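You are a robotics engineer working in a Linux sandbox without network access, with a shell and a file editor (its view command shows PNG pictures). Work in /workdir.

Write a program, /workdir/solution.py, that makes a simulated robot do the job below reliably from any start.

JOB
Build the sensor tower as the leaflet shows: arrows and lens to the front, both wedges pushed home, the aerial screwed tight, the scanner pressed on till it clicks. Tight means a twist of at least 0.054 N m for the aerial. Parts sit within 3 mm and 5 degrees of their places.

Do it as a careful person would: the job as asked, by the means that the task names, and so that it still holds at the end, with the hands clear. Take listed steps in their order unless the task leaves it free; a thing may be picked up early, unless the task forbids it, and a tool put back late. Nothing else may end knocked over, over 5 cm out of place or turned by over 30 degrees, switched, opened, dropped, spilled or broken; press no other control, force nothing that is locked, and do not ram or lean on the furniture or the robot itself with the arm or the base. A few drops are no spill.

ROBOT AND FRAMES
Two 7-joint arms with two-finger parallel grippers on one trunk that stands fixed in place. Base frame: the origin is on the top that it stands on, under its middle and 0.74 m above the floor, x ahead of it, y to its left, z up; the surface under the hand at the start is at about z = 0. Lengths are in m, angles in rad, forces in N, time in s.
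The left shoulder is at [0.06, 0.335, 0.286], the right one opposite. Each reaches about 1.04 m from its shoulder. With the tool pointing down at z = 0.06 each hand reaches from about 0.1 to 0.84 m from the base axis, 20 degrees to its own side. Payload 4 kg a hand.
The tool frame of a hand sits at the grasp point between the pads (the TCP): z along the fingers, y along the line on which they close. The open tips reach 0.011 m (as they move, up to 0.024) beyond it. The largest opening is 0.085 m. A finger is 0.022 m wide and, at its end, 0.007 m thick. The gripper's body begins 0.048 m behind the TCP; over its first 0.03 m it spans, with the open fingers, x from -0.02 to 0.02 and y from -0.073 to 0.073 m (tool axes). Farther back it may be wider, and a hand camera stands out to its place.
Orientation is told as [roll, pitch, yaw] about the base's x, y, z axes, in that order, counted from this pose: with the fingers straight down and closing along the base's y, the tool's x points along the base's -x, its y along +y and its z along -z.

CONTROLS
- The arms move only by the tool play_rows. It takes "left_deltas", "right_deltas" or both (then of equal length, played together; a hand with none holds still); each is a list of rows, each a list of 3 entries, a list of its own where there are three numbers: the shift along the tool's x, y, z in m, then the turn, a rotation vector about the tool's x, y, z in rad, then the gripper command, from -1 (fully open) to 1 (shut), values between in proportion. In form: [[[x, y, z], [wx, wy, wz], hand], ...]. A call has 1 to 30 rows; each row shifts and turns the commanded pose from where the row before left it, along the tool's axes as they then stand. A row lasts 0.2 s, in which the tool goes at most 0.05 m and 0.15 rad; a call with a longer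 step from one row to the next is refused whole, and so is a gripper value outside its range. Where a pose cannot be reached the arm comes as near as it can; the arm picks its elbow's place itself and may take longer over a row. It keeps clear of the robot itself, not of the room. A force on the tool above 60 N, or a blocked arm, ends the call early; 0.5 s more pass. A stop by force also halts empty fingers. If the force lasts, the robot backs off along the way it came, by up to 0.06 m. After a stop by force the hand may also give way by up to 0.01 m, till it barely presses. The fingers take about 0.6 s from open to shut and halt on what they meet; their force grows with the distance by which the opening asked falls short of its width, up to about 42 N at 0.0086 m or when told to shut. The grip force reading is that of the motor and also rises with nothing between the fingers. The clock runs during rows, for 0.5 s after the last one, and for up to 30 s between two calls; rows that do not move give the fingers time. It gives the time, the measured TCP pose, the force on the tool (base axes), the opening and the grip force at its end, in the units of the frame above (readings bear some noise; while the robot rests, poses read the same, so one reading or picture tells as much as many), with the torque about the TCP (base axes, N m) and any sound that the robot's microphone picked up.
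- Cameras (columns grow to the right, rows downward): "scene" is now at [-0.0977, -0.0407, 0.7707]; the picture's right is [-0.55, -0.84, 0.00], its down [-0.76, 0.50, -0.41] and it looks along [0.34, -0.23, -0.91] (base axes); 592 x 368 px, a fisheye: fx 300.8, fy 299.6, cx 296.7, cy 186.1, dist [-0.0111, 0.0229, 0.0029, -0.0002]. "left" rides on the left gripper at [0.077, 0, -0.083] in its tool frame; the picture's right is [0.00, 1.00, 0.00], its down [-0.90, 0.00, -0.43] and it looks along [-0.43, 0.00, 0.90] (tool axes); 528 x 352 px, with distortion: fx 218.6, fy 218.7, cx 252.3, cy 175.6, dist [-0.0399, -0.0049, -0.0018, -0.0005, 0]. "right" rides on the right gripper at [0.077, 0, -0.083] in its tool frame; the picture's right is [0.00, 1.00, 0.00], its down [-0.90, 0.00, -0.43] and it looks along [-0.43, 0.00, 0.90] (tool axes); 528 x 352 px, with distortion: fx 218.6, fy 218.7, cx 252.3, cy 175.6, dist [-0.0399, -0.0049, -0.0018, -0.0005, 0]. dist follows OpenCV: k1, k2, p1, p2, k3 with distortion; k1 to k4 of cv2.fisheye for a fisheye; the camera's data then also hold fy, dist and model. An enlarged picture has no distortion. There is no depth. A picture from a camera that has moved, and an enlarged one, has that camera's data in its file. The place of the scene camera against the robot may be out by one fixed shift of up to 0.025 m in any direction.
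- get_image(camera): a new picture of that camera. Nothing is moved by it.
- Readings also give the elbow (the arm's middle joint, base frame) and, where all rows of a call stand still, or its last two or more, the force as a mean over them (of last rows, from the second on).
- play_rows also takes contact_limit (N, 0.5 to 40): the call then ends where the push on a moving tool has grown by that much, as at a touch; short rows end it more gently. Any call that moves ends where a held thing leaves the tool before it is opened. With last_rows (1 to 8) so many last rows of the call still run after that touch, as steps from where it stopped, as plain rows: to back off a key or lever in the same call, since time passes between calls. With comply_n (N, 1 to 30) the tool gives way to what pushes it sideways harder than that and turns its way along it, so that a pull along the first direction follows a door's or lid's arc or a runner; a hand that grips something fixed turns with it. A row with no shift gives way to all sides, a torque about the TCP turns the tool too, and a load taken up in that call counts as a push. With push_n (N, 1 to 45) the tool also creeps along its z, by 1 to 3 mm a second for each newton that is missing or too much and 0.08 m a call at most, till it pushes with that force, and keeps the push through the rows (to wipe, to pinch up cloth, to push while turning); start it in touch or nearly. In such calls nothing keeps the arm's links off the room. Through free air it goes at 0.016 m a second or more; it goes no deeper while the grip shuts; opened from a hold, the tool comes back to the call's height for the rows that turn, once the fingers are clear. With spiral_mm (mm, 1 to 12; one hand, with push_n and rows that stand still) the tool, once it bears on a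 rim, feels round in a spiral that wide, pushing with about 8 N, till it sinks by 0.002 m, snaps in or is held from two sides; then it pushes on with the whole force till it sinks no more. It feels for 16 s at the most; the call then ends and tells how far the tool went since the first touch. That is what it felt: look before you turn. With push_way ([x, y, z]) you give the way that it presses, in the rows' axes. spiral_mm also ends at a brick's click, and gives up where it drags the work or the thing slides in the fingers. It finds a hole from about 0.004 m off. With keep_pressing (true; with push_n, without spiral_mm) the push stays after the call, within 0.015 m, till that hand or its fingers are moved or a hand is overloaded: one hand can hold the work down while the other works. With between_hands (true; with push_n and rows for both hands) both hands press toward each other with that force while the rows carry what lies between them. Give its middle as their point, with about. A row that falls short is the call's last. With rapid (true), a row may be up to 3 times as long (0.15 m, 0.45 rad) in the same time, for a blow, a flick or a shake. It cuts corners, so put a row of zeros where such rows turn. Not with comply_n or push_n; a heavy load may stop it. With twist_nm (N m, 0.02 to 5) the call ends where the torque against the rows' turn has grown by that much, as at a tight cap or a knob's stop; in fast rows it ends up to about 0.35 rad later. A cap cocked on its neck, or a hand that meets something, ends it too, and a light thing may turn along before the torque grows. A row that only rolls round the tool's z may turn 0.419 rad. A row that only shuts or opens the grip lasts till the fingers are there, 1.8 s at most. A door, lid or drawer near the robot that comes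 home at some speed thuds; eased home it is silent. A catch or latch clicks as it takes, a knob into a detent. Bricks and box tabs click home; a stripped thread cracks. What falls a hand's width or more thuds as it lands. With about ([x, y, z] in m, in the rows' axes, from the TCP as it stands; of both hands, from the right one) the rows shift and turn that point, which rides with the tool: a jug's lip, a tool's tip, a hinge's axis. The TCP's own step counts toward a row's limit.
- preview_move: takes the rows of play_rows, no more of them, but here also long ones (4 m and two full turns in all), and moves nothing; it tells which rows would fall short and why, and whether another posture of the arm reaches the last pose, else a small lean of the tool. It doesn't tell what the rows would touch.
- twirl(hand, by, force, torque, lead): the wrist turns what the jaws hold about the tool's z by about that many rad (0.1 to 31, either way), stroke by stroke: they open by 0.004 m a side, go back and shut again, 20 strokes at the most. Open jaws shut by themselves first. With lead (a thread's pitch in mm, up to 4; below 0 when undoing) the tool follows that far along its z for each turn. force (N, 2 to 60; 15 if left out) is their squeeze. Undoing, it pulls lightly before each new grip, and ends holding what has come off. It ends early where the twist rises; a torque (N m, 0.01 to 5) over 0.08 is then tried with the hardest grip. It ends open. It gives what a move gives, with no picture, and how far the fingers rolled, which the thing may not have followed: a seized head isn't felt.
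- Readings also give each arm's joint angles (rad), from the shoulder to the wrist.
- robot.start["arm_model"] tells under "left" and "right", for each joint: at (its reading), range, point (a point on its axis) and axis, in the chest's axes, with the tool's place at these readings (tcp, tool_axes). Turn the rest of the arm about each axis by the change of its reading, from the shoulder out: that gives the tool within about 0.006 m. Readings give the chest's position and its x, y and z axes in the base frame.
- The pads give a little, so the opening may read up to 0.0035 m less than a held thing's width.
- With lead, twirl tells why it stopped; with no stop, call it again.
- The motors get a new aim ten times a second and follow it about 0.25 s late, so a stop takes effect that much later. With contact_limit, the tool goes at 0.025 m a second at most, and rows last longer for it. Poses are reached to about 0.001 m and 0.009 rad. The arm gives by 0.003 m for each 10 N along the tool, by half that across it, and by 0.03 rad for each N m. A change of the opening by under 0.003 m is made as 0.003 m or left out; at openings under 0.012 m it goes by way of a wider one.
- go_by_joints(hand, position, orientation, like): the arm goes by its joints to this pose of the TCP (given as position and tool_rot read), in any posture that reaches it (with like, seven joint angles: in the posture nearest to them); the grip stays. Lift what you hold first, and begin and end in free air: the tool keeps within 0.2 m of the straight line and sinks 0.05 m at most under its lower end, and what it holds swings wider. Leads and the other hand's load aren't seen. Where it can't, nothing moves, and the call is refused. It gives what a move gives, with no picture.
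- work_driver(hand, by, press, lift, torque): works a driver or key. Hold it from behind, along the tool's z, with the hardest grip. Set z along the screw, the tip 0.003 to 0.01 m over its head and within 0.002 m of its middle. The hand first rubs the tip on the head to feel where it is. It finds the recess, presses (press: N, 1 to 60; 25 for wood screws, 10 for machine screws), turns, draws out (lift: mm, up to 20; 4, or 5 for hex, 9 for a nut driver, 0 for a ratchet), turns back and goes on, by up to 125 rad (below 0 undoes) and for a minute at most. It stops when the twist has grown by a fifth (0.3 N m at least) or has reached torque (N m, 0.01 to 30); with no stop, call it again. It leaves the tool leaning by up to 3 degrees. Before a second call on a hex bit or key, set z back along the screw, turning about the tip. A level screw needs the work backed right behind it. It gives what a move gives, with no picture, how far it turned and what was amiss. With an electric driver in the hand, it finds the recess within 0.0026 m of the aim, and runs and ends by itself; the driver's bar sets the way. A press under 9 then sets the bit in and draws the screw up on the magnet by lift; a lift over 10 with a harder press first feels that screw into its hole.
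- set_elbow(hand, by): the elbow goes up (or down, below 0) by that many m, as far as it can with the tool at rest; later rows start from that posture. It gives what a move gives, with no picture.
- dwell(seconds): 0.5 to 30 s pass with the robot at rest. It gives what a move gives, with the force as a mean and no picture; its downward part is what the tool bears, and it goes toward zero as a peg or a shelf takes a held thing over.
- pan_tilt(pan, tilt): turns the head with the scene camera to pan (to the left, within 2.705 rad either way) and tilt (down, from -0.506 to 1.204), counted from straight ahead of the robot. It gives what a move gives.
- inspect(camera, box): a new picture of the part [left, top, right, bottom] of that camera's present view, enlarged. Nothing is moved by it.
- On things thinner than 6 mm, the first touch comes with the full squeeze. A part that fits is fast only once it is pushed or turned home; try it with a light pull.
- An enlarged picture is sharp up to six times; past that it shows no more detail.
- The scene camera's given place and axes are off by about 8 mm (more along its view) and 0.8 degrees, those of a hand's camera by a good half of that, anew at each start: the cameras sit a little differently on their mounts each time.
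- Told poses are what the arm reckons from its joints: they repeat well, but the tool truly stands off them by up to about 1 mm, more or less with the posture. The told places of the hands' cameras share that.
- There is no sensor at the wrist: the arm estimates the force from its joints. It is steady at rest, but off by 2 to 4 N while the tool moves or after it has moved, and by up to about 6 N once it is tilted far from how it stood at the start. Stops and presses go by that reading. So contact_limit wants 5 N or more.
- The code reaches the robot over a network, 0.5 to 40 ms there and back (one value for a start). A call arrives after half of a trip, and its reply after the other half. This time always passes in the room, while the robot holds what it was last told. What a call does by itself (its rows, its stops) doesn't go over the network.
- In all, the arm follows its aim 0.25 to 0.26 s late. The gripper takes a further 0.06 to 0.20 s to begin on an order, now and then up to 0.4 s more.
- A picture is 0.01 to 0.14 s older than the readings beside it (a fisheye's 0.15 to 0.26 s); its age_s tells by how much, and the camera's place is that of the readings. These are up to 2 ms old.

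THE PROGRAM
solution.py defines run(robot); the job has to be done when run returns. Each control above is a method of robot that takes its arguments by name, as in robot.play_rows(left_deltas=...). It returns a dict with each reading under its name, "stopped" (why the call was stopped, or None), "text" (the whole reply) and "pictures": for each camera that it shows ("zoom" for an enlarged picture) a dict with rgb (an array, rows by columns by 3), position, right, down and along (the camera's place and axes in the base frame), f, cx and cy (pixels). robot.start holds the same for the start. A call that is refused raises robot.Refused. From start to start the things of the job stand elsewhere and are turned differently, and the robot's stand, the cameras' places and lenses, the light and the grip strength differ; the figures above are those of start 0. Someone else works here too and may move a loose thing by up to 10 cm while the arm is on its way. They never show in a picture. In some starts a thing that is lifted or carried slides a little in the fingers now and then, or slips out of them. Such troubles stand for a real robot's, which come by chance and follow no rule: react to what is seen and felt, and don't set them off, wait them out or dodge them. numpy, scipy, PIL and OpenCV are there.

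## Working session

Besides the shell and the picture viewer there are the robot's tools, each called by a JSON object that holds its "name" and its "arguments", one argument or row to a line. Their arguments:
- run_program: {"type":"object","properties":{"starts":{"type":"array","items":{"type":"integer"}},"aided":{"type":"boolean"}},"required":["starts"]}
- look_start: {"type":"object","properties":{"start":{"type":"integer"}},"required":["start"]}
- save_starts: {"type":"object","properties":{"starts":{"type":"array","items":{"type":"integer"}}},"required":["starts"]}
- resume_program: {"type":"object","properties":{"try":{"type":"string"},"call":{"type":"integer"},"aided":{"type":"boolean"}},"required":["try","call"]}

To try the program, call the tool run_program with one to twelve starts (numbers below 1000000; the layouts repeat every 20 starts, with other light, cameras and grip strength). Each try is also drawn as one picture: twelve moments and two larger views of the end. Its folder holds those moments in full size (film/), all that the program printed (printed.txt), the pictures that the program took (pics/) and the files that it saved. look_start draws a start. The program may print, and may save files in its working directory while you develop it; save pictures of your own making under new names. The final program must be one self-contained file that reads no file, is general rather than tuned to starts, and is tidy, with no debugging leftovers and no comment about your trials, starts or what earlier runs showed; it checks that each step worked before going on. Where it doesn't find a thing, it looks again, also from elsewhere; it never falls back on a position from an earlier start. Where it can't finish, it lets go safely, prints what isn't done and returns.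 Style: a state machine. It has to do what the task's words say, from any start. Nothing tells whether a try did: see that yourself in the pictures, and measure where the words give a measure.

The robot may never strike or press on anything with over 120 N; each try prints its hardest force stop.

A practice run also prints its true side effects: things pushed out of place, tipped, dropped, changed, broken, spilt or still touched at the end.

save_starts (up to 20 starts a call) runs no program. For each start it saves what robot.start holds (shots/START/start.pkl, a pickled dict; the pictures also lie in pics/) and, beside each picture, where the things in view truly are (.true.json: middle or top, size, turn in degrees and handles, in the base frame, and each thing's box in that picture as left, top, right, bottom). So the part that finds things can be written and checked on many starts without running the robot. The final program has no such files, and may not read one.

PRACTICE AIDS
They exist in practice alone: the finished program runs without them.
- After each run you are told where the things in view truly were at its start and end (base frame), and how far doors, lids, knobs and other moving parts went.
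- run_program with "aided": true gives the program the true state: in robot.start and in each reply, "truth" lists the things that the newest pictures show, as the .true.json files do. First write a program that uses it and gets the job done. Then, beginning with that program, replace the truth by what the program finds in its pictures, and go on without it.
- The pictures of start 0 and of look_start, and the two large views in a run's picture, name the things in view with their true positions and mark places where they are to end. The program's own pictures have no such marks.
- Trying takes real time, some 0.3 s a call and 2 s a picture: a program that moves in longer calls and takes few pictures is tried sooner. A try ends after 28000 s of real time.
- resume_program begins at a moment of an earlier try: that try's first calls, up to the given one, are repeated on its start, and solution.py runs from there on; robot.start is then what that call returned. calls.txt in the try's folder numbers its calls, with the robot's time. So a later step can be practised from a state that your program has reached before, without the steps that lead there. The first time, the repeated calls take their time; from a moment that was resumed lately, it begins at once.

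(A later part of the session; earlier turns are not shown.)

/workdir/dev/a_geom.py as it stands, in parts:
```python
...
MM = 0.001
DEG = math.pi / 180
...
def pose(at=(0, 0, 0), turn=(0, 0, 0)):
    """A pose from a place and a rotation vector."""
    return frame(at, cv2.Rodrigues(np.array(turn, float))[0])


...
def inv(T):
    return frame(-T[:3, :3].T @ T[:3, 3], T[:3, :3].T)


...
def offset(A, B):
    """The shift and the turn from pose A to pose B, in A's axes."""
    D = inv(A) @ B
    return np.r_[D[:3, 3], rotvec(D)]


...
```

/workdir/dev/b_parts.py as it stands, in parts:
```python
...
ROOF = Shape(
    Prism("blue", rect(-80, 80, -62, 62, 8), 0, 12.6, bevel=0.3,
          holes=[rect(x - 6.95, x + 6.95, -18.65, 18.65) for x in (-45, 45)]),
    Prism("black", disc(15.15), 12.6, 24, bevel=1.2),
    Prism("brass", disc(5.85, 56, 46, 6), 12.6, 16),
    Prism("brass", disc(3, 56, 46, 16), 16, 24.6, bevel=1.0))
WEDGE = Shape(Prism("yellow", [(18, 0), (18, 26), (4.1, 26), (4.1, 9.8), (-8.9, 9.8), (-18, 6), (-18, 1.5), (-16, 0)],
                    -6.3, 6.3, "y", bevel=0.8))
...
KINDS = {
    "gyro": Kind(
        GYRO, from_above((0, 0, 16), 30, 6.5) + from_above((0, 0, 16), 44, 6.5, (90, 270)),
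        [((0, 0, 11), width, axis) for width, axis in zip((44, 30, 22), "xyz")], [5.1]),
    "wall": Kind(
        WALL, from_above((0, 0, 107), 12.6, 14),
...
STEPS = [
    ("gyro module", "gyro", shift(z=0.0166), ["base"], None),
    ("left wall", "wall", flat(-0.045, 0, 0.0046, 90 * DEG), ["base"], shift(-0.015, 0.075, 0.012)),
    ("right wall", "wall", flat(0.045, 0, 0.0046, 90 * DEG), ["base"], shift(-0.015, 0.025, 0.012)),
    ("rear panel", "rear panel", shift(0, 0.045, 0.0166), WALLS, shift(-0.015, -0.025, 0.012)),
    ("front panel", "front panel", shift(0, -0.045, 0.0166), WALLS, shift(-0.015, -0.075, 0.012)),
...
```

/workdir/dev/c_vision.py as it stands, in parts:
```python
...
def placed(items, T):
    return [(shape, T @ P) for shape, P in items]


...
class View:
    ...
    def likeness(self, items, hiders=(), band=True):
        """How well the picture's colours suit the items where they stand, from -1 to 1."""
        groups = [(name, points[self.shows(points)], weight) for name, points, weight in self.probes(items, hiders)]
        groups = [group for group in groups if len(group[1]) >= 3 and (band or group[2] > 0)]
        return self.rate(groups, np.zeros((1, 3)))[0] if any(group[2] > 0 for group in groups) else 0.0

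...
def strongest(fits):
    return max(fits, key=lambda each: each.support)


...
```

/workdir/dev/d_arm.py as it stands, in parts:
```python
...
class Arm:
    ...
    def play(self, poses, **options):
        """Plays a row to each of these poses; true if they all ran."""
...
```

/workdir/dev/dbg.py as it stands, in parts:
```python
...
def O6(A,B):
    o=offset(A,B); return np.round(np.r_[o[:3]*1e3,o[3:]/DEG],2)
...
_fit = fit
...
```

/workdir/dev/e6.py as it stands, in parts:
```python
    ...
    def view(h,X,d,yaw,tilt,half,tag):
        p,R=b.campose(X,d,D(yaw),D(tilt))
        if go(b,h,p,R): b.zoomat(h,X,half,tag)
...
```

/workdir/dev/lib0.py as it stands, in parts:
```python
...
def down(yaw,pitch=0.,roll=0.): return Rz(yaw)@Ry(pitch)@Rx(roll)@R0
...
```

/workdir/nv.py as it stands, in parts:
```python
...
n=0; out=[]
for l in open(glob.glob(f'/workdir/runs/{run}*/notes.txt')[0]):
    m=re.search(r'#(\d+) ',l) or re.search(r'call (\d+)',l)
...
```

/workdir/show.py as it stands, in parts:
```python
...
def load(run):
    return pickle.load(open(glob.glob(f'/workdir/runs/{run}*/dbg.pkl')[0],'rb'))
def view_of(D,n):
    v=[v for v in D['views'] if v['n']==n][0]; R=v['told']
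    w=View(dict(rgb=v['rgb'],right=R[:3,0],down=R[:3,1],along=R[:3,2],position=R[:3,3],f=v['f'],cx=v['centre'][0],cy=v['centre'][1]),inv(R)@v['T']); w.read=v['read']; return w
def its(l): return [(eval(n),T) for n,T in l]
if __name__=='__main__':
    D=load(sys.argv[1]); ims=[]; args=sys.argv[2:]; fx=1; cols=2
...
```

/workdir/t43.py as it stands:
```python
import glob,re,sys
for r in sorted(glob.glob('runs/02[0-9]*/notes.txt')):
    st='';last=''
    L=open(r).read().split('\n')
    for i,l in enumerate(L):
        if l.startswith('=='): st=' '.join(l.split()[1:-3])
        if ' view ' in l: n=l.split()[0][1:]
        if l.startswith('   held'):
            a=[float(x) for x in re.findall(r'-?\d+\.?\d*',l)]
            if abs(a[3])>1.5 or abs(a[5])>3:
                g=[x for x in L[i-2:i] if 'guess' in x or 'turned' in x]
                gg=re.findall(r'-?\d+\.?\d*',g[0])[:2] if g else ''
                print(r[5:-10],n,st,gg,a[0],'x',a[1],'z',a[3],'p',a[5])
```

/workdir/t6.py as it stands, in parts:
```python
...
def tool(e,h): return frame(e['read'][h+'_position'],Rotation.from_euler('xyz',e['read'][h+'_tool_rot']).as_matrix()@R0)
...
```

View /workdir/m.png

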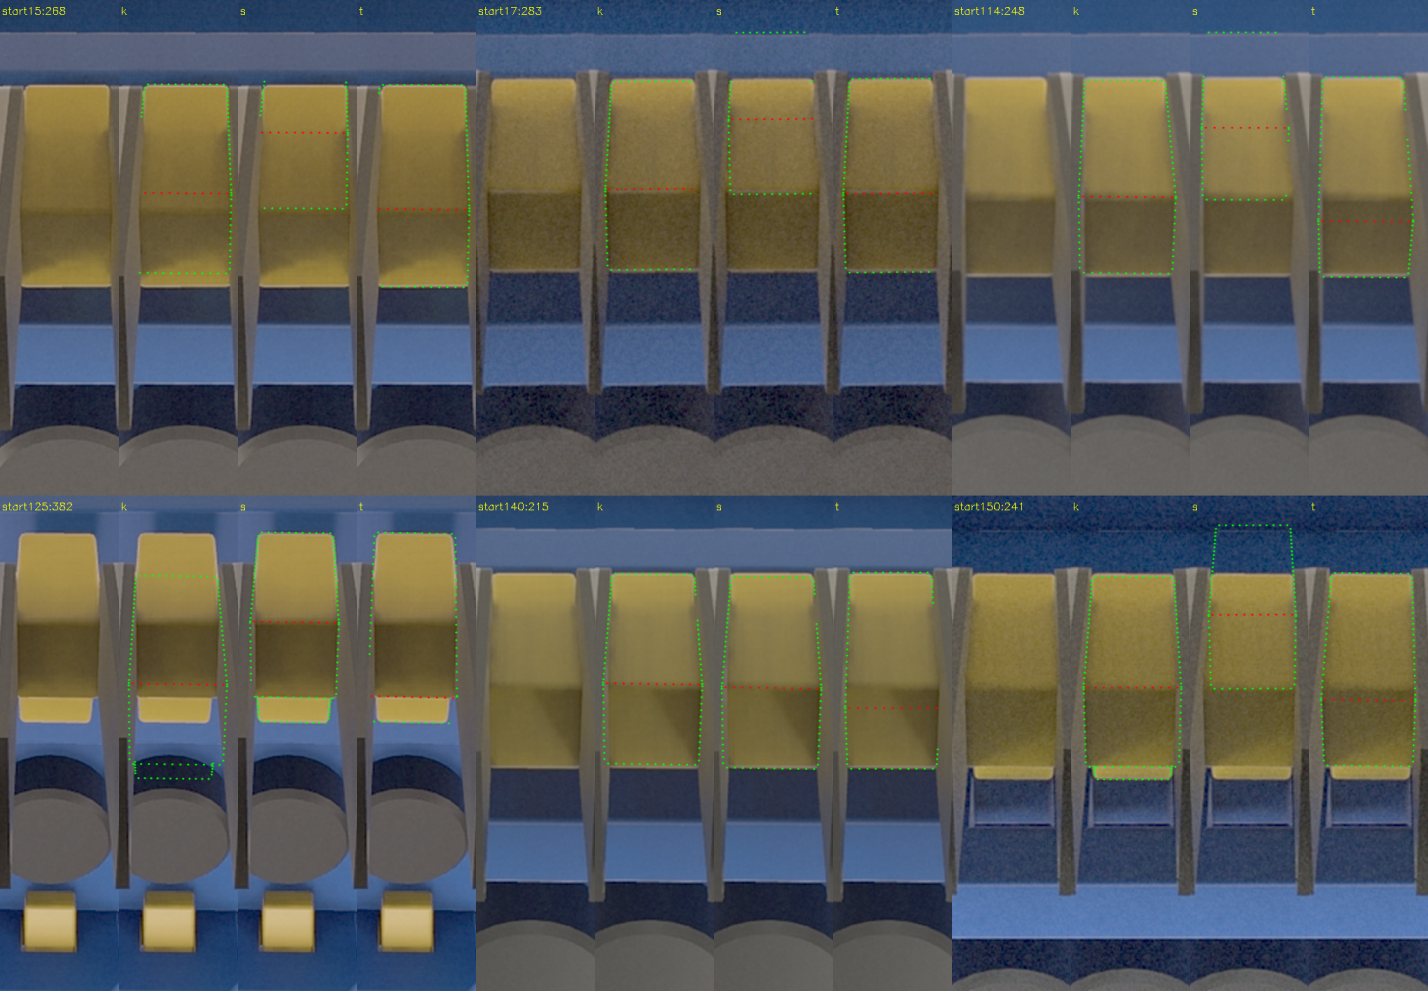

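```bash
cd /workdir; python t43.py | awk '$1>"025" {printf "%s:%s ",$1,$2}' > cases.txt; python t44.py $(cat cases.txt) 2>&1 | cut -c1-140
```

```text
025_start13:71 left wall 0.55 L0.10 z0.0 p-0 | 0.90 L0.21 z9.4 p-0 | 0.89 L0.21 z9.4 p-0
025_start13:160 rear panel 0.75 L0.34 z0.0 p-0 | 0.85 L0.33 z-1.6 p-0 | 0.98 L0.34 z-0.5 p-1
025_start13:163 rear panel 0.83 L0.31 z-0.0 p-0 | 0.83 L0.31 z-0.2 p-0 | 0.98 L0.28 z1.5 p-2
025_start13:180 front panel 0.69 L0.47 z0.1 p-0 | 0.94 L0.57 z3.5 p-0 | 0.94 L0.56 z3.7 p-0
025_start13:303 left wedge 0.32 L0.91 z-0.0 p0 | 0.80 L0.99 z-1.6 p-0 | 0.89 L1.00 z-1.4 p3
025_start15:139 front panel 0.49 L0.36 z0.1 p0 | 0.87 L0.46 z5.2 p0 | 0.90 L0.46 z4.7 p-0
025_start15:260 left wedge 0.50 L0.89 z0.1 p0 | 0.71 L0.95 z2.8 p0 | 0.94 L1.00 z1.3 p3
025_start15:264 left wedge 0.57 L0.83 z0.1 p0 | 0.73 L0.89 z3.2 p0 | 0.98 L1.00 z-0.8 p6
025_start15:268 left wedge 0.63 L1.00 z-0.1 p-0 | 0.80 L0.87 z12.9 p-0 | 0.94 L1.00 z-4.9 p3
025_start16:426 aerial 0.31 L-0.17 z0.0 p0 | 0.62 L0.26 z15.0 p-0 | 0.65 L0.22 z13.3 p-2
025_start16:430 aerial 0.49 L0.23 z-0.0 p0 | 0.80 L0.75 z10.3 p-0 | 0.82 L0.69 z11.6 p1
025_start17:283 right wedge 0.56 L1.00 z0.0 p0 | 0.81 L0.85 z15.9 p-0 | 0.97 L1.00 z-1.5 p2
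025_start17:316 aerial 0.40 L-0.14 z0.0 p0 | 0.63 L0.14 z12.6 p-0 | 0.69 L0.32 z10.9 p-22
025_start17:324 aerial 0.49 L0.25 z0.0 p0 | 0.62 L0.46 z9.1 p0 | 0.70 L0.34 z6.7 p-21
026_start101:308 front panel 0.45 L0.73 z0.1 p1 | 0.67 L0.76 z2.4 p1 | 0.71 L0.78 z1.2 p1
026_start103:290 right wedge 0.68 L0.82 z0.2 p-0 | 0.93 L0.82 z1.9 p-0 | 0.94 L0.80 z2.5 p-1
026_start108:182 front panel 0.42 L0.11 z0.0 p-0 | 0.60 L0.07 z9.0 p0 | 0.75 L0.12 z12.0 p-27
026_start108:187 front panel 0.61 L0.36 z0.0 p0 | 0.72 L0.28 z13.7 p0 | 0.73 L0.26 z11.7 p-0
026_start108:197 front panel 0.50 L0.20 z-0.0 p-0 | 0.53 L0.11 z7.8 p0 | 0.84 L0.65 z8.6 p27
026_start108:203 front panel 0.44 L0.01 z0.0 p0 | 0.55 L-0.09 z-6.3 p0 | 0.93 L0.27 z3.4 p21
026_start108:206 front panel 0.57 L0.20 z-0.1 p0 | 0.79 L0.18 z-4.1 p0 | 0.97 L0.36 z-4.2 p6
026_start108:212 front panel 0.42 L0.09 z-0.1 p-0 | 0.49 L0.23 z12.1 p-0 | 0.98 L0.46 z-2.4 p14
026_start108:320 left wedge 0.66 L1.00 z-0.1 p0 | 0.71 L1.00 z-0.6 p-0 | 0.97 L1.00 z-2.1 p1
026_start113:97 right wall 0.67 L0.26 z-0.0 p0 | 0.89 L0.30 z2.6 p0 | 0.88 L0.29 z2.3 p0
026_start113:183 front panel 0.67 L0.54 z-0.0 p0 | 0.90 L0.44 z4.2 p-0 | 0.92 L0.46 z4.9 p0
026_start114:208 left wedge 0.46 L0.76 z0.1 p0 | 0.66 L0.83 z4.2 p-0 | 0.99 L1.00 z4.8 p6
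026_start114:248 right wedge 0.61 L1.00 z0.1 p0 | 0.76 L0.20 z14.5 p-0 | 0.91 L0.90 z1.0 p12
026_start116:211 right wall 0.64 L0.31 z-0.0 p-0 | 0.81 L0.40 z-3.5 p-0 | 0.93 L0.40 z-0.1 p0
026_start116:215 right wall 0.78 L0.20 z0.0 p-0 | 0.88 L0.21 z2.8 p-0 | 0.91 L0.21 z3.6 p0
026_start118:105 left wall 0.60 L0.21 z-0.0 p0 | 0.91 L0.21 z4.8 p-0 | 0.92 L0.21 z4.8 p-0
026_start118:135 right wall 0.55 L0.21 z-0.0 p-0 | 0.83 L0.21 z2.7 p-0 | 0.84 L0.18 z9.7 p1
026_start119:353 left wedge 0.57 L0.84 z0.4 p0 | 0.89 L0.97 z1.7 p0 | 0.92 L0.97 z1.8 p-0
026_start119:396 left wedge 0.59 L0.74 z0.3 p0 | 0.91 L0.73 z3.6 p-0 | 0.92 L0.77 z4.2 p-0
026_start119:413 left wedge 0.63 L0.82 z-0.2 p0 | 0.75 L0.95 z1.7 p0 | 0.96 L0.98 z0.9 p1
026_start119:421 left wedge 0.64 L1.00 z0.0 p0 | 0.71 L1.00 z-0.9 p0 | 0.99 L1.00 z-1.7 p1
026_start119:453 right wedge 0.70 L0.99 z0.1 p-0 | 0.64 L0.99 z-0.1 p0 | 0.96 L0.98 z-1.6 p0
027_start120:114 rear panel 0.54 L0.41 z0.0 p0 | 0.82 L0.36 z21.0 p0 | 0.75 L0.53 z10.1 p-16
027_start120:263 rear panel 0.36 L0.32 z-0.0 p0 | 0.38 L0.32 z-0.3 p-0 | 0.73 L0.85 z-1.7 p-32
027_start120:394 front panel 0.75 L0.44 z-0.0 p0 | 0.94 L0.44 z-1.8 p0 | 0.94 L0.44 z-1.8 p0
027_start120:578 left wedge 0.65 L0.72 z0.1 p-0 | 0.92 L0.71 z2.4 p-0 | 0.91 L0.69 z-1.3 p1
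027_start122:71 left wall 0.59 L0.18 z0.0 p0 | 0.91 L0.25 z10.5 p0 | 0.91 L0.25 z10.6 p0
027_start122:134 rear panel 0.54 L0.05 z-0.0 p0 | 0.90 L0.25 z20.8 p-0 | 0.79 L0.33 z11.2 p8
027_start125:165 rear panel 0.92 L0.28 z0.0 p0 | 0.96 L0.34 z3.3 p0 | 0.97 L0.28 z2.2 p3
027_start125:382 right wedge 0.32 L0.33 z0.0 p-0 | 0.94 L0.93 z13.6 p-0 | 0.94 L1.00 z7.8 p34
027_start127:345 right wedge 0.47 L1.00 z0.0 p0 | 0.64 L0.98 z2.2 p0 | 0.92 L0.99 z-1.5 p-1
027_start129:335 aerial 0.35 L-0.03 z-0.0 p-0 | 0.67 L0.20 z15.5 p-0 | 0.63 L0.05 z7.1 p-11
027_start129:351 aerial 0.51 L0.30 z-0.0 p0 | 0.87 L0.95 z13.6 p-0 | 0.76 L0.59 z10.0 p2
028_start132:281 aerial 0.74 L0.63 z-0.0 p-0 | 0.76 L0.62 z-0.1 p-0 | 0.90 L0.66 z-2.2 p-2
028_start140:215 left wedge 0.62 L1.00 z0.1 p0 | 0.62 L1.00 z-0.5 p-0 | 0.90 L1.00 z2.4 p11
028_start142:49 gyro module 0.70 L0.37 z-0.4 p-0 | 0.83 L0.40 z-1.5 p0 | 0.84 L0.38 z-1.6 p-0
028_start142:163 camera 0.47 L0.08 z0.2 p0 | 0.79 L0.10 z3.0 p-0 | 0.83 L0.10 z3.4 p1
028_start142:273 aerial 0.49 L0.53 z0.0 p-0 | 0.67 L0.71 z3.1 p0 | 0.89 L0.62 z-1.9 p-1
028_start146:245 right wedge 0.76 L0.94 z-0.3 p0 | 0.95 L0.95 z-1.5 p0 | 0.95 L0.96 z-2.0 p-2
028_start150:241 right wedge 0.74 L0.94 z0.0 p0 | 0.80 L0.51 z15.8 p-0 | 0.95 L1.00 z2.8 p8
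028_start150:250 right wedge 0.50 L0.36 z-0.0 p-0 | 0.51 L0.36 z0.0 p-0 | 0.82 L0.99 z9.2 p-23
```

```bash
cd /workdir; for r in 028_start142 028_start132; do awk '/== lower aerial/,/== verify aerial/' runs/$r/notes.txt | grep -v "error \[" | cut -c1-170; echo; done
```

```text
== lower aerial call 272 t=467.5
      #273 view right f=396
      guess 0.49 0.67 [ 0.24 -0.3   3.06 -0.28  0.    0.03]
      turned 0.89 [ 3.26 -0.23 -1.91 -0.39 -1.02  0.04]
   held 0.89 [ 3.26 -0.23 -1.91 -0.39 -1.02  0.04]
      #274 view right f=286
   tower 0.84 [-0.18 -0.58 -0.24 -0.    0.08  0.03]
   mates 0.97 [ 0.27 -0.25 -0.08  0.01 -0.01 -0.24]
      #275 t=469.2 play_rows right 2  p=[ 355.3 -122.   191.2] F=[-0.5, 1.6, 1.8] gap=0.0119 gf=37.9   
      #276 t=470.9 play_rows right 6 {'contact_limit': 7} p=[ 355.6 -121.5  163.9] F=[-0.8, 0.6, 1.0] gap=0.0119 gf=37.9   
      #277 view right f=390
      guess 0.88 0.89 [ 0.05 -0.04 -0.24  0.13 -0.03  0.01]
   held 0.88 [-0.03 -0.05 -0.05  0.15  0.    0.01]
      #278 view right f=245
   tower 0.85 [-0.03 -0.06  0.39 -0.01 -0.01  0.  ]
   mates 0.97 [ 0.3  -0.29 -0.05 -0.01  0.01 -0.28]
      #279 t=471.9 play_rows right 1  p=[ 355.6 -121.5  164.2] F=[-0.8, 0.6, 0.8] gap=0.0119 gf=37.5   
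== sink aerial call 279 t=471.9
      #280 t=474.0 play_rows right 17 {'contact_limit': 8} p=[ 355.6 -121.5  161.9] F=[-1.8, 1.0, 1.4] gap=0.0119 gf=38.3 ['stopped in row 8 (right hand): the force on th
   advanced 10.7 [-0.01 -0.49 10.7  -0.04 -0.18  0.3 ]
      #281 view right f=392
      guess 0.84 0.84 [-0.01 -0.03  0.09  0.02 -0.04  0.01]
   held 0.84 [ 0.01 -0.03  0.01  0.02 -0.05  0.01]
      #282 view right f=243
   tower 0.86 [ 0.02 -0.11  0.02 -0.03  0.02  0.02]
   mates 0.99 [ 0.22 -0.29 -0.07 -0.02 -0.02 -0.27]
      #283 t=475.4 play_rows right 3 {'push_n': 10, 'push_way': [-0.015120809743483397, 0.004699880748741757, 0.999874628257788]} p=[ 355.9 -121.2  161.8] F=[-3.2, 0.0, 9
   pressed 10.6 [-0.46 -0.57 10.64 -0.05 -0.14  0.26]
      #284 view right f=392
      guess 0.85 0.85 [ 0.03  0.    0.03 -0.   -0.04  0.01]
   held 0.85 [ 0.02  0.    0.01  0.   -0.04  0.01]
      #285 view right f=243
   tower 0.87 [-0.17  0.06  0.11 -0.05 -0.    0.07]
   mates 0.99 [ 0.19 -0.24 -0.07 -0.03  0.   -0.24]
      #286 t=492.4 play_rows right 5 {'push_n': 10, 'push_way': [-0.0169031291769054, 0.003982575332890358, 0.9998492002885969], 'spiral_mm': 3} p=[ 358.7 -123.2  156.8] 
   pressed 5.6 [-1.85  2.5   5.6  -0.24  0.5   0.79]
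      #287 view right f=392
      guess 0.75 0.79 [ 0.05 -0.04  0.29  0.33 -0.04  0.01]
      turned 0.8 [ 1.12 -0.02 -1.52  0.41 -1.76  0.01]
   held 0.75 [ 0.12 -0.06  0.12  0.39 -0.11  0.02]
      #288 view right f=235
   tower 0.86 [ 1.66 -0.89  0.47 -0.    0.49  1.07]
   mates 0.99 [ 0.25 -0.02  0.02 -0.05  0.12 -0.03]
== screw_on aerial call 288 t=492.4
      #289 t=557.6 twirl right  {'by': 28.0, 'force': 20, 'torque': 0.08, 'lead': 1.0} p=[ 360.4 -123.1  155. ] F=[-1.1, 1.1, 0.8] gap=0.0187 gf=0.0 ['fingers rolled: 16.
      #290 t=608.2 twirl right  {'by': 28.0, 'force': 20, 'torque': 0.08, 'lead': 1.0} p=[ 359.8 -121.6  153.7] F=[-0.2, -0.3, 0.8] gap=0.0184 gf=0.0 ['fingers rolled: 8.
      #291 t=618.8 twirl right  {'by': 28.0, 'force': 20, 'torque': 0.08, 'lead': 1.0} p=[ 359.9 -121.4  153.7] F=[-1.5, 1.3, 1.6] gap=0.0187 gf=0.0 ['fingers rolled: 0.0
== release aerial call 291 t=618.8
      #292 t=619.5 play_rows right 1  p=[ 359.9 -121.4  153.7] F=[-1.7, 1.5, 1.6] gap=0.0187 gf=0.0   
      #293 t=623.0 play_rows right 15 {'contact_limit': 12} p=[ 359.3 -122.5  224.3] F=[-0.9, -0.1, 0.7] gap=0.0187 gf=0.1   
== verify aerial call 293 t=623.0

== lower aerial call 276 t=486.6
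      #277 view right f=373
      guess 0.83 0.83 [ 0.01  1.18 -0.24 -0.17 -0.07  0.02]
      turned 0.92 [ 1.56  1.24 -2.02 -0.14 -1.97  0.01]
   held 0.83 [-0.06  1.17 -0.08 -0.17 -0.04  0.02]
      #278 view right f=242
   tower 0.9 [-0.53 -0.1  -0.12 -0.06 -0.03 -0.  ]
   mates 0.94 [ 0.21 -0.25 -0.05  0.01 -0.   -0.31]
      #279 t=488.1 play_rows right 1  p=[348.7 -21.  192.9] F=[-0.4, -0.4, 1.9] gap=0.012 gf=33.7   
      #280 t=489.8 play_rows right 6 {'contact_limit': 7} p=[348.1 -21.  165.6] F=[0.3, 0.5, 2.5] gap=0.012 gf=33.6   
      #281 view right f=373
      guess 0.74 0.76 [ 0.05 -0.   -0.15  0.04 -0.06  0.01]
      turned 0.9 [ 1.76  0.07 -2.24  0.08 -2.12  0.  ]
   held 0.9 [ 1.76  0.07 -2.24  0.08 -2.12  0.  ]
      #282 view right f=221
   tower 0.91 [ 0.12  0.08 -0.06 -0.02  0.06 -0.05]
   mates 0.98 [ 0.21 -0.25 -0.08  0.    0.02 -0.3 ]
      #283 t=492.5 play_rows right 7  p=[346.4 -23.2 163.6] F=[0.6, 0.1, 1.9] gap=0.012 gf=33.6   
== sink aerial call 283 t=492.5
      #284 t=495.4 play_rows right 17 {'contact_limit': 8} p=[347.4 -23.2 157. ] F=[2.9, -0.5, 2.8] gap=0.012 gf=33.8 ['stopped in row 12 (right hand): the force on the t
   advanced 6.9 [-0.63  0.76  6.88  0.1   0.12  0.07]
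      #285 view right f=374
      guess 0.57 0.79 [-0.03 -0.02  1.42 -0.11 -0.04  0.01]
      turned 0.84 [ 0.23 -0.   -0.15 -0.07 -1.75  0.  ]
   held 0.57 [ 0.05  0.02  0.02 -0.14 -0.03 -0.  ]
      #286 view right f=211
   tower 0.93 [ 0.14 -0.29  0.35  0.18 -0.05 -0.07]
   mates 0.96 [ 0.17 -0.42 -0.12 -0.05  0.   -0.27]
      #287 t=497.3 play_rows right 3 {'push_n': 10, 'push_way': [-0.0390133391381414, 0.002205183947466711, 0.999236256614546]} p=[347.5 -23.  156.9] F=[1.6, -1.9, 10.7] 
   pressed 6.3 [-1.52  1.25  6.26 -0.01  0.04  0.11]
      #288 view right f=374
      guess 0.58 0.79 [ 0.01  0.02  1.34 -0.   -0.06  0.01]
      turned 0.8 [ 0.53  0.02 -0.61  0.05 -2.16 -0.  ]
   held 0.58 [ 0.02  0.    0.    0.02 -0.04  0.  ]
      #289 view right f=210
   tower 0.93 [-0.24  0.01  0.1  -0.01 -0.03  0.04]
   mates 0.97 [ 0.13 -0.39 -0.13 -0.06  0.01 -0.23]
      #290 t=514.8 play_rows right 5 {'push_n': 10, 'push_way': [-0.03960477881834675, 0.004282256830261987, 0.9992062468635742], 'spiral_mm': 3} p=[346.2 -23.9 156.4] F=
   pressed 5.7 [ 0.25  1.27  5.66  0.03  0.21 -1.  ]
      #291 view right f=374
      guess 0.58 0.82 [-0.08  0.01  0.93  0.24 -0.06  0.01]
      turned 0.85 [ 0.9   0.03 -1.07  0.26 -1.86 -0.01]
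   held 0.58 [ 0.02  0.    0.    0.24 -0.04  0.  ]
      #292 view right f=210
   tower 0.92 [ 0.54 -1.96 -0.14  0.03  0.12  0.14]
   mates 0.99 [ 0.27 -0.23 -0.12 -0.06  0.03 -0.12]
      #293 t=516.9 play_rows right 4  p=[343.2 -24.5 156.6] F=[4.2, -0.3, 3.7] gap=0.012 gf=34.0   
      #294 t=518.8 play_rows right 10 {'contact_limit': 8} p=[343.3 -24.2 156.6] F=[3.2, -0.4, 2.6] gap=0.012 gf=34.1 ['stopped in row 7 (right hand): the force on the to
   advanced 6.1 [0.69 0.06 6.09 0.09 0.05 0.85]
      #295 view right f=374
      guess 0.59 0.82 [-0.01  0.06  0.98 -0.07 -0.06  0.01]
      turned 0.83 [ 0.2   0.05 -0.57 -0.01 -2.28  0.  ]
   held 0.59 [ 0.07  0.06  0.02 -0.07 -0.01 -0.01]
      #296 view right f=212
   tower 0.92 [ 0.13 -1.68 -0.07  0.06 -0.06 -0.76]
   mates 0.99 [ 0.21 -0.26 -0.13 -0.07  0.   -0.12]
      #297 t=520.6 play_rows right 3 {'push_n': 10, 'push_way': [-0.04100709220098539, -0.00037801425236516065, 0.9991587839249801]} p=[343.2 -24.1 156.5] F=[3.5, -1.8, 1
   pressed 5.9 [-1.7   1.41  5.94  0.06  0.19  1.62]
      #298 view right f=374
      guess 0.6 0.81 [-0.05  0.03  0.96 -0.02 -0.07  0.01]
      turned 0.82 [ 0.06  0.02 -0.57  0.02 -2.2   0.  ]
   held 0.6 [ 0.05  0.06  0.01 -0.1  -0.02 -0.  ]
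      #299 view right f=210
   tower 0.91 [ 0.03 -0.07  0.09 -0.01 -0.01  0.03]
   mates 0.98 [ 0.17 -0.25 -0.12 -0.07 -0.   -0.11]
      #300 t=522.9 play_rows right 5  p=[341.8 -24.2 156.6] F=[4.0, -1.7, 4.4] gap=0.012 gf=33.3   
      #301 t=524.8 play_rows right 10 {'contact_limit': 8} p=[341.7 -24.2 156.6] F=[3.4, -1.2, 2.8] gap=0.012 gf=33.7 ['stopped in row 7 (right hand): the force on the to
   advanced 5.9 [-0.4   0.67  5.93  0.17  0.01  0.2 ]
      #302 view right f=373
      guess 0.71 0.83 [ 0.03 -0.11  0.7   0.13 -0.04  0.01]
      turned 0.89 [ 0.12 -0.11 -0.74  0.15 -2.04 -0.01]
   held 0.71 [ 0.01 -0.09 -0.02  0.1  -0.02  0.01]
      #303 view right f=211
   tower 0.9 [-0.16 -1.02 -0.16  0.03  0.01 -0.4 ]
   mates 0.95 [ 0.11 -0.28 -0.14 -0.07 -0.01 -0.1 ]
      #304 t=526.6 play_rows right 3 {'push_n': 10, 'push_way': [-0.039868722766143457, -4.48693712988975e-05, 0.9992049253940533]} p=[341.5 -24.1 156.6] F=[3.4, -2.7, 10
   pressed 6.1 [-1.37  1.2   6.1  -0.07 -0.15  0.59]
      #305 view right f=373
      guess 0.69 0.82 [ 0.02  0.01  0.71 -0.03 -0.04  0.01]
      turned 0.82 [ 0.27 -0.01 -1.07  0.06 -2.22  0.  ]
   held 0.69 [ 0.03 -0.   -0.01 -0.01 -0.01  0.  ]
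      #306 view right f=211
   tower 0.9 [-0.14 -0.24  0.06 -0.02 -0.03 -0.05]
   mates 0.96 [ 0.09 -0.26 -0.15 -0.07 -0.   -0.09]
      #307 t=528.5 play_rows right 3  p=[339.2 -24.3 156.3] F=[4.4, -0.9, 3.7] gap=0.012 gf=33.7   
      #308 t=530.4 play_rows right 10 {'contact_limit': 8} p=[339.1 -24.3 156.3] F=[3.7, -0.5, 2.4] gap=0.012 gf=34.1 ['stopped in row 7 (right hand): the force on the to
   advanced 5.8 [ 0.45 -0.05  5.75 -0.11 -0.13  0.06]
      #309 view right f=373
      guess 0.69 0.82 [-0.01  0.03  0.65 -0.2  -0.02  0.01]
      turned 0.82 [ 0.18 -0.01 -1.08 -0.07 -2.12  0.  ]
   held 0.69 [ 0.05  0.02  0.02 -0.18 -0.03  0.  ]
      #310 view right f=211
   tower 0.91 [-0.08 -1.98  0.17  0.01 -0.01 -0.65]
   mates 0.96 [ 0.11 -0.28 -0.14 -0.07  0.   -0.11]
      #311 t=532.2 play_rows right 3 {'push_n': 10, 'push_way': [-0.03826843769711593, 0.0030472321940624805, 0.9992628488301648]} p=[339.  -24.2 156.2] F=[4.2, -1.7, 9.9
   pressed 5.4 [-1.92  1.43  5.45 -0.    0.01  0.67]
== screw_on aerial call 311 t=532.2
      #312 t=595.3 twirl right  {'by': 28.0, 'force': 20, 'torque': 0.08, 'lead': 1.0} p=[339.1 -24.6 153.5] F=[1.1, -0.2, 1.3] gap=0.0187 gf=0.1 ['fingers rolled: 16.232
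      #313 t=646.1 twirl right  {'by': 28.0, 'force': 20, 'torque': 0.08, 'lead': 1.0} p=[339.2 -24.7 152.7] F=[0.5, 1.2, 0.3] gap=0.0187 gf=0.0 ['fingers rolled: 8.762',
      #314 t=657.3 twirl right  {'by': 28.0, 'force': 20, 'torque': 0.08, 'lead': 1.0} p=[339.9 -24.4 152.9] F=[2.6, 0.9, 0.5] gap=0.0187 gf=0.2 ['fingers rolled: 0.035',
== release aerial call 314 t=657.3
      #315 t=658.0 play_rows right 1  p=[339.9 -24.5 152.9] F=[2.6, 0.8, 0.5] gap=0.0187 gf=0.1   
      #316 t=661.5 play_rows right 15 {'contact_limit': 12} p=[338.9 -26.6 224.1] F=[-0.2, 0.4, 0.1] gap=0.0187 gf=0.1   
== verify aerial call 316 t=661.5
```

```bash
cd /workdir; cat > t45.py <<'E'
exec(open('show.py').read().split("if __name__")[0])
SH={s[0]:KINDS[s[1]].shape for s in STEPS}
def decide(view,h,new):
    sh=SH[h['name']]; hiders=its(h['hiders']); tool=h['tool']; down=-tool[2,:3]
    pivot=tool@pose(h['touch'],(0,math.atan2(down[0],down[2]),0)); items=[(sh,inv(pivot)@tool@h['hold'])]
    def attempt(fall,pitch,play):
        slack = np.array([play[0], 1.5, play[1], 0.7, play[2], 3 if sh is ROOF else 0.4])
        start = pivot @ pose((0, 0, fall * MM), (0, pitch * DEG, 0))
        near = _fit([view], items, start, slack * np.repeat([MM, DEG], 3), 0.003, hiders)
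        return _fit([view], items, near.T, np.array([30, 10, 30, 0.1, 30, 1]) * 1e-7, MM, hiders)
    kept = attempt(0, 0, (0.15, 0.15, 0.15))
    L=lambda f: view.likeness(placed(items,f.T),hiders)
    least=L(kept)-(0.05 if sh is WEDGE else 0.2)
    if kept.support>0.9: return 'kept',kept,pivot,''
    slid = strongest([kept]+[f for f in (attempt(fall, 0, (0.3, 2, 0.15)) for fall in range(-3, 19, 3)) if L(f)>least])
    gain=0.04 if abs(offset(pivot, slid.T)[2]) > 1.5 * MM else 0.15
    k,found=('slid',slid) if slid.support>kept.support+gain else ('kept',kept)
    enough = slid.support + (0.25 if sh is WEDGE else 0.13)
    info='%.2f %.2f'%(kept.support,slid.support)
    if enough<0.97:
        turned = strongest([kept]+[f for f in (attempt(fall, pitch, (0.3+abs(pitch)/20, 3, 5)) for fall in (0, 5, 10) for pitch in range(-28, 29, 7)) if L(f)>least])
        info+=' %.2f'%turned.support
        if turned.support>enough: k,found='turned',turned
    return k,found,pivot,info
import re
for run in sys.argv[1:]:
    D=load(run); old={}
    for l in open(glob.glob(f'runs/{run}*/notes.txt')[0]):
        if ' view ' in l: n=int(l.split()[0][1:])
        if l.startswith('   held'): old[n]=[float(x) for x in re.findall(r'-?\d+\.?\d*',l)]
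    for h in D['held']:
        k,f,pv,info=decide(view_of(D,h['n']),h,1); o=O6(pv,f.T); a=old[h['n']]
        if k!='kept' or abs(a[3])>1 or abs(a[5])>1: print(run,h['n'],h['name'],info,k,'x%.1f z%.1f p%.1f'%(o[0],o[2],o[4]),'| old x%.1f z%.1f p%.1f'%(a[1],a[3],a[5]),flush=True)
E
R=$(ls runs | grep -E "^02[5-8]_"); A=$(echo "$R" | awk 'NR%2'); B=$(echo "$R" | awk 'NR%2==0'); export OMP_NUM_THREADS=1 OPENBLAS_NUM_THREADS=1; (python t45.py $A > o1.txt 2>&1 & python t45.py $B > o2.txt 2>&1; wait); cat o1.txt o2.txt | sort | cut -c1-120
```

```text
025_start13 160 rear panel 0.75 0.85 slid x0.2 z-1.6 p-0.1 | old x0.2 z-1.6 p-0.1
025_start13 163 rear panel 0.83 0.83 0.98 turned x0.3 z1.5 p-1.9 | old x0.3 z1.6 p-1.9
025_start13 180 front panel 0.69 0.94 slid x-0.1 z3.5 p-0.0 | old x-0.1 z3.5 p-0.0
025_start13 248 left wedge 0.74 0.91 slid x0.1 z-1.2 p-0.0 | old x-0.3 z-0.3 p0.1
025_start13 303 left wedge 0.32 0.80 slid x-0.3 z-1.6 p-0.1 | old x-0.3 z-1.6 p-0.1
025_start13 331 left wedge 0.34 0.83 slid x-0.4 z-1.2 p-0.0 | old x-0.5 z-0.2 p0.0
025_start13 335 left wedge 0.38 0.84 slid x-0.4 z-1.1 p-0.0 | old x-0.4 z-0.2 p0.0
025_start13 339 left wedge 0.34 0.83 slid x-0.4 z-1.1 p-0.0 | old x-0.3 z-0.1 p0.1
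025_start13 447 left wedge 0.18 0.80 slid x-0.9 z-1.2 p0.1 | old x-0.0 z0.0 p0.0
025_start13 451 left wedge 0.17 0.90 slid x-0.9 z-1.1 p0.1 | old x-0.0 z0.0 p-0.0
025_start13 71 left wall 0.55 0.90 slid x-0.0 z9.4 p-0.0 | old x-0.0 z9.4 p-0.0
025_start14 312 rear panel 0.56 0.68 0.98 turned x-0.5 z-0.4 p-2.5 | old x-0.5 z-0.4 p-2.5
025_start15 139 front panel 0.49 0.87 slid x0.1 z5.2 p0.1 | old x0.1 z5.2 p0.1
025_start15 260 left wedge 0.50 0.71 0.93 slid x-0.3 z2.8 p0.1 | old x-0.3 z2.8 p0.1
025_start15 264 left wedge 0.57 0.73 slid x-0.3 z3.2 p0.0 | old x-0.3 z3.2 p0.0
025_start15 268 left wedge 0.63 0.80 slid x-0.1 z13.1 p-0.0 | old x0.0 z12.9 p-0.0
025_start16 122 rear panel 0.74 0.96 slid x-0.4 z-0.7 p-0.0 | old x-0.1 z-0.0 p-0.1
025_start16 426 aerial 0.31 0.62 0.58 slid x-0.1 z15.0 p-0.0 | old x-0.1 z15.0 p-0.0
025_start16 430 aerial 0.49 0.80 0.85 slid x-0.1 z10.3 p-0.0 | old x-0.1 z10.3 p-0.0
025_start16 48 gyro module 0.47 0.81 0.91 slid x1.3 z-0.3 p0.2 | old x0.5 z0.4 p0.3
025_start16 52 gyro module 0.54 0.83 0.90 slid x0.9 z-0.8 p0.2 | old x0.2 z-0.1 p0.3
025_start17 283 right wedge 0.56 0.77 slid x0.2 z-0.0 p0.1 | old x-0.2 z15.9 p-0.1
025_start17 316 aerial 0.40 0.63 0.66 slid x-0.2 z12.6 p-0.0 | old x-0.2 z12.6 p-0.0
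025_start17 324 aerial 0.49 0.62 0.67 slid x0.1 z9.1 p0.0 | old x0.1 z9.1 p0.0
025_start18 447 gyro module 0.76 0.79 0.99 turned x1.2 z-0.3 p-1.9 | old x1.2 z-0.3 p-1.8
025_start18 475 gyro module 0.75 0.80 0.98 turned x1.2 z-0.0 p-1.8 | old x1.2 z-0.0 p-1.7
025_start18 531 gyro module 0.76 0.81 0.99 turned x1.1 z-0.7 p-1.9 | old x1.1 z-0.7 p-1.9
026_start101 308 front panel 0.45 0.67 0.70 slid x0.2 z2.4 p0.9 | old x0.2 z2.4 p0.9
026_start101 326 front panel 0.64 0.84 0.89 slid x-0.5 z0.8 p0.0 | old x-0.1 z-0.0 p0.0
026_start101 461 left wedge 0.52 0.63 0.88 turned x0.3 z-0.8 p2.1 | old x-0.1 z-0.1 p0.0
026_start101 518 aerial 0.57 0.85 slid x-0.2 z-1.2 p-0.1 | old x-0.1 z-0.1 p-0.0
026_start101 522 aerial 0.65 0.81 0.89 slid x-0.1 z-1.0 p-0.1 | old x-0.0 z-0.1 p-0.0
026_start103 152 front panel 0.75 0.94 slid x-0.5 z-1.0 p0.0 | old x-0.1 z0.0 p0.0
026_start103 228 left wedge 0.74 0.94 slid x0.4 z-0.8 p0.1 | old x0.0 z-0.0 p0.0
026_start103 290 right wedge 0.68 0.93 slid x-0.5 z1.9 p-0.3 | old x-0.5 z1.9 p-0.3
026_start103 335 aerial 0.52 0.70 0.76 slid x-0.2 z-1.2 p-0.1 | old x-0.0 z-0.1 p-0.0
026_start103 339 aerial 0.55 0.71 0.84 slid x-0.1 z-1.1 p-0.1 | old x-0.1 z-0.1 p-0.0
026_start108 182 front panel 0.42 0.60 0.75 turned x-0.1 z12.1 p-26.9 | old x-0.1 z12.1 p-26.8
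026_start108 187 front panel 0.61 0.72 0.68 slid x-0.2 z13.7 p0.0 | old x-0.2 z13.7 p0.0
026_start108 197 front panel 0.50 0.53 0.84 turned x1.9 z8.8 p27.0 | old x1.9 z8.6 p27.1
026_start108 203 front panel 0.44 0.55 0.93 turned x1.4 z1.3 p21.7 | old x-0.0 z3.4 p21.2
026_start108 206 front panel 0.57 0.79 0.91 slid x0.1 z-4.1 p0.1 | old x1.6 z-4.2 p6.0
026_start108 212 front panel 0.42 0.49 0.99 turned x-0.1 z-2.3 p13.8 | old x0.1 z-2.5 p13.8
026_start108 266 camera 0.65 0.80 0.85 slid x1.1 z-0.5 p0.0 | old x0.5 z0.0 p0.1
026_start108 320 left wedge 0.66 0.71 0.92 kept x-0.1 z-0.1 p0.0 | old x1.6 z-2.1 p1.2
026_start108 348 right wedge 0.54 0.54 0.90 turned x2.2 z-1.9 p-2.3 | old x-0.2 z-0.1 p0.0
026_start108 352 right wedge 0.40 0.70 0.84 slid x0.0 z1.2 p0.1 | old x0.1 z0.0 p-0.0
026_start113 183 front panel 0.67 0.90 slid x-0.4 z4.2 p-0.0 | old x-0.4 z4.2 p-0.0
026_start113 297 right wedge 0.73 0.89 slid x0.3 z-0.2 p0.1 | old x0.1 z-0.0 p0.1
026_start113 97 right wall 0.67 0.89 slid x0.0 z2.6 p0.0 | old x0.0 z2.6 p0.0
026_start114 208 left wedge 0.46 0.66 0.99 turned x-0.7 z4.7 p5.8 | old x-0.8 z4.8 p5.8
026_start114 248 right wedge 0.61 0.71 0.85 kept x0.1 z0.1 p0.0 | old x-0.2 z14.5 p-0.0
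026_start114 272 aerial 0.41 0.63 0.66 slid x0.5 z0.7 p0.0 | old x2.2 z-0.4 p-0.5
026_start116 211 right wall 0.64 0.81 0.87 slid x-0.6 z-3.5 p-0.1 | old x-0.6 z-3.5 p-0.1
026_start116 215 right wall 0.78 0.88 slid x-0.6 z2.8 p-0.1 | old x-0.6 z2.8 p-0.1
026_start118 105 left wall 0.60 0.91 slid x-0.1 z4.8 p-0.0 | old x-0.1 z4.8 p-0.0
026_start118 135 right wall 0.55 0.83 0.84 slid x0.1 z2.7 p-0.0 | old x0.1 z2.7 p-0.0
026_start118 243 left wedge 0.58 0.77 slid x-0.1 z1.1 p0.0 | old x0.4 z0.4 p0.1
026_start119 353 left wedge 0.57 0.89 slid x-0.3 z1.7 p0.0 | old x-0.3 z1.7 p0.0
026_start119 396 left wedge 0.59 0.91 slid x1.1 z3.6 p-0.1 | old x1.1 z3.6 p-0.1
026_start119 413 left wedge 0.63 0.75 slid x0.1 z1.7 p0.1 | old x0.1 z1.7 p0.1
026_start119 421 left wedge 0.64 0.71 0.99 turned x0.5 z-1.4 p1.6 | old x0.7 z-1.7 p1.4
026_start119 453 right wedge 0.70 0.70 0.93 kept x0.1 z0.1 p-0.0 | old x1.8 z-1.6 p0.0
026_start119 478 aerial 0.66 0.82 0.85 slid x0.1 z-0.7 p-0.1 | old x-0.1 z-0.1 p-0.1
027_start120 114 rear panel 0.54 0.82 0.75 slid x0.1 z21.0 p0.0 | old x0.1 z21.0 p0.0
027_start120 263 rear panel 0.36 0.38 0.75 turned x1.3 z-0.6 p-32.9 | old x1.5 z-1.7 p-31.8
027_start120 394 front panel 0.75 0.94 slid x0.0 z-1.8 p0.0 | old x0.0 z-1.8 p0.0
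027_start120 578 left wedge 0.65 0.92 slid x-0.1 z2.4 p-0.3 | old x-0.1 z2.4 p-0.3
027_start120 624 right wedge 0.64 0.90 slid x0.9 z-1.1 p-0.0 | old x0.2 z-0.1 p0.1
027_start120 628 right wedge 0.73 0.91 slid x0.8 z-1.1 p-0.0 | old x0.1 z-0.1 p0.0
027_start120 632 right wedge 0.68 0.92 slid x0.8 z-1.1 p-0.0 | old x0.1 z-0.1 p0.0
027_start122 134 rear panel 0.54 0.90 slid x0.1 z20.8 p-0.0 | old x0.1 z20.8 p-0.0
027_start122 71 left wall 0.59 0.91 slid x-0.1 z10.5 p0.0 | old x-0.1 z10.5 p0.0
027_start125 165 rear panel  kept x-0.1 z0.0 p0.0 | old x0.0 z3.2 p0.0
027_start125 341 left wedge 0.45 0.53 0.85 turned x-0.0 z-0.6 p-2.6 | old x-0.0 z-0.6 p-2.6
027_start125 382 right wedge 0.32 0.94 slid x-0.1 z13.6 p-0.1 | old x-0.1 z13.6 p-0.1
027_start125 79 gyro module 0.63 0.91 slid x1.1 z-0.6 p0.1 | old x0.3 z0.1 p0.0
027_start125 83 gyro module 0.65 0.88 slid x0.7 z-0.7 p0.1 | old x0.1 z-0.1 p0.1
027_start127 276 left wedge 0.53 0.77 slid x0.1 z1.0 p-0.1 | old x0.4 z0.3 p0.1
027_start127 345 right wedge 0.47 0.64 0.91 turned x1.8 z-1.7 p-1.8 | old x1.7 z-1.5 p-1.3
027_start129 297 right wedge 0.72 0.90 slid x0.3 z-0.6 p0.1 | old x0.1 z0.0 p0.1
027_start129 335 aerial 0.35 0.67 0.71 slid x-0.2 z15.5 p-0.0 | old x-0.2 z15.5 p-0.0
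027_start129 351 aerial 0.51 0.87 slid x-0.1 z13.6 p-0.1 | old x-0.1 z13.6 p-0.1
027_start129 366 aerial 0.58 0.81 0.85 slid x-0.2 z-0.9 p-0.1 | old x-0.1 z-0.1 p-0.0
027_start131 130 right wall 0.72 0.90 slid x0.3 z1.0 p0.1 | old x0.1 z0.1 p0.1
027_start131 274 camera 0.39 0.81 0.89 slid x1.2 z0.3 p0.1 | old x0.4 z0.0 p0.1
027_start131 278 camera 0.64 0.81 0.89 slid x0.7 z0.2 p0.2 | old x0.4 z0.2 p0.1
028_start132 253 right wedge 0.66 0.85 slid x0.2 z-0.1 p0.0 | old x-0.1 z-0.1 p0.0
028_start132 281 aerial 0.74 0.76 0.85 kept x-0.0 z-0.1 p-0.0 | old x1.8 z-2.2 p-2.1
028_start132 285 aerial 0.57 0.79 0.82 slid x-0.0 z1.4 p-0.0 | old x0.1 z0.0 p-0.0
028_start132 288 aerial 0.58 0.79 0.84 slid x0.0 z1.3 p-0.1 | old x0.0 z0.0 p-0.0
028_start132 291 aerial 0.58 0.82 0.81 slid x-0.1 z0.9 p-0.1 | old x0.0 z0.0 p-0.0
028_start132 295 aerial 0.59 0.82 0.85 slid x-0.0 z1.0 p-0.1 | old x0.1 z0.0 p-0.0
028_start132 298 aerial 0.60 0.81 0.78 slid x-0.1 z1.0 p-0.1 | old x0.1 z0.0 p-0.0
028_start140 185 roof 0.72 0.90 slid x-1.2 z-0.1 p-0.1 | old x-0.5 z-0.2 p-0.1
028_start140 215 left wedge 0.62 0.62 0.82 kept x0.1 z0.1 p0.1 | old x-3.7 z2.4 p11.3
028_start140 240 right wedge 0.71 0.94 slid x0.3 z-1.5 p-0.0 | old x-0.2 z-0.2 p0.0
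028_start141 118 rear panel 0.73 0.90 slid x-0.2 z-0.9 p-0.1 | old x-0.0 z-0.0 p-0.0
028_start141 122 rear panel 0.73 0.94 slid x-0.2 z-0.8 p-0.1 | old x-0.0 z-0.0 p-0.1
028_start141 237 left wedge 0.70 0.70 0.96 turned x0.7 z-1.1 p1.5 | old x-0.1 z-0.1 p-0.0
028_start141 300 aerial 0.64 0.81 0.86 slid x0.1 z-1.3 p-0.1 | old x-0.1 z-0.1 p-0.1
028_start142 163 camera 0.47 0.79 0.83 slid x-0.2 z3.0 p-0.1 | old x-0.2 z3.0 p-0.1
028_start142 273 aerial 0.49 0.67 0.79 slid x0.2 z3.1 p0.0 | old x3.3 z-1.9 p-1.0
028_start142 49 gyro module 0.70 0.83 0.85 slid x0.2 z-1.5 p0.1 | old x0.2 z-1.5 p0.1
028_start145 168 camera 0.60 0.79 0.77 slid x-0.2 z-0.9 p0.0 | old x-0.3 z-0.2 p-0.1
028_start145 254 right wedge 0.75 0.92 slid x0.5 z-0.1 p0.1 | old x0.2 z0.1 p0.1
028_start146 136 front panel 0.67 0.97 slid x-0.5 z-1.2 p0.0 | old x0.0 z0.0 p0.0
028_start146 140 front panel 0.69 0.94 slid x-0.6 z-1.3 p0.0 | old x-0.1 z-0.0 p0.0
028_start146 144 front panel 0.70 0.93 slid x-0.5 z-1.3 p0.0 | old x-0.0 z-0.0 p0.0
028_start146 147 front panel 0.65 0.94 slid x-0.5 z-1.1 p0.0 | old x-0.1 z-0.1 p0.1
028_start146 245 right wedge 0.76 0.95 slid x-0.1 z-1.5 p0.1 | old x-0.1 z-1.5 p0.1
028_start146 277 aerial 0.54 0.73 0.84 slid x-0.1 z-1.2 p-0.1 | old x0.0 z-0.0 p0.0
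028_start146 281 aerial 0.55 0.77 0.88 slid x0.1 z-1.2 p-0.0 | old x-0.0 z-0.1 p0.0
028_start147 266 aerial 0.65 0.87 slid x-0.2 z-0.8 p-0.1 | old x-0.1 z-0.1 p-0.0
028_start147 270 aerial 0.67 0.84 0.90 slid x-0.2 z-0.6 p-0.1 | old x-0.1 z-0.1 p-0.0
028_start148 48 gyro module 0.63 0.88 slid x0.6 z-0.9 p0.3 | old x0.0 z-0.2 p0.2
028_start148 52 gyro module 0.70 0.92 slid x0.6 z-0.7 p0.3 | old x0.2 z-0.2 p0.1
028_start149 206 left wedge 0.78 0.93 slid x0.1 z-1.2 p-0.1 | old x-0.4 z-0.4 p-0.2
028_start149 246 right wedge 0.66 0.87 slid x0.3 z-0.6 p0.1 | old x0.1 z0.0 p0.1
028_start149 296 scanner 0.79 0.79 0.80 kept x-0.6 z-1.0 p0.0 | old x-0.6 z-1.0 p0.0
028_start150 241 right wedge 0.74 0.74 kept x-0.0 z0.0 p0.0 | old x0.0 z15.8 p-0.0
028_start150 250 right wedge 0.50 0.51 0.82 turned x-1.6 z9.4 p-23.5 | old x-1.5 z9.2 p-23.4
028_start150 48 gyro module 0.68 0.84 0.84 slid x0.7 z-0.9 p0.1 | old x0.1 z-0.2 p0.0
```

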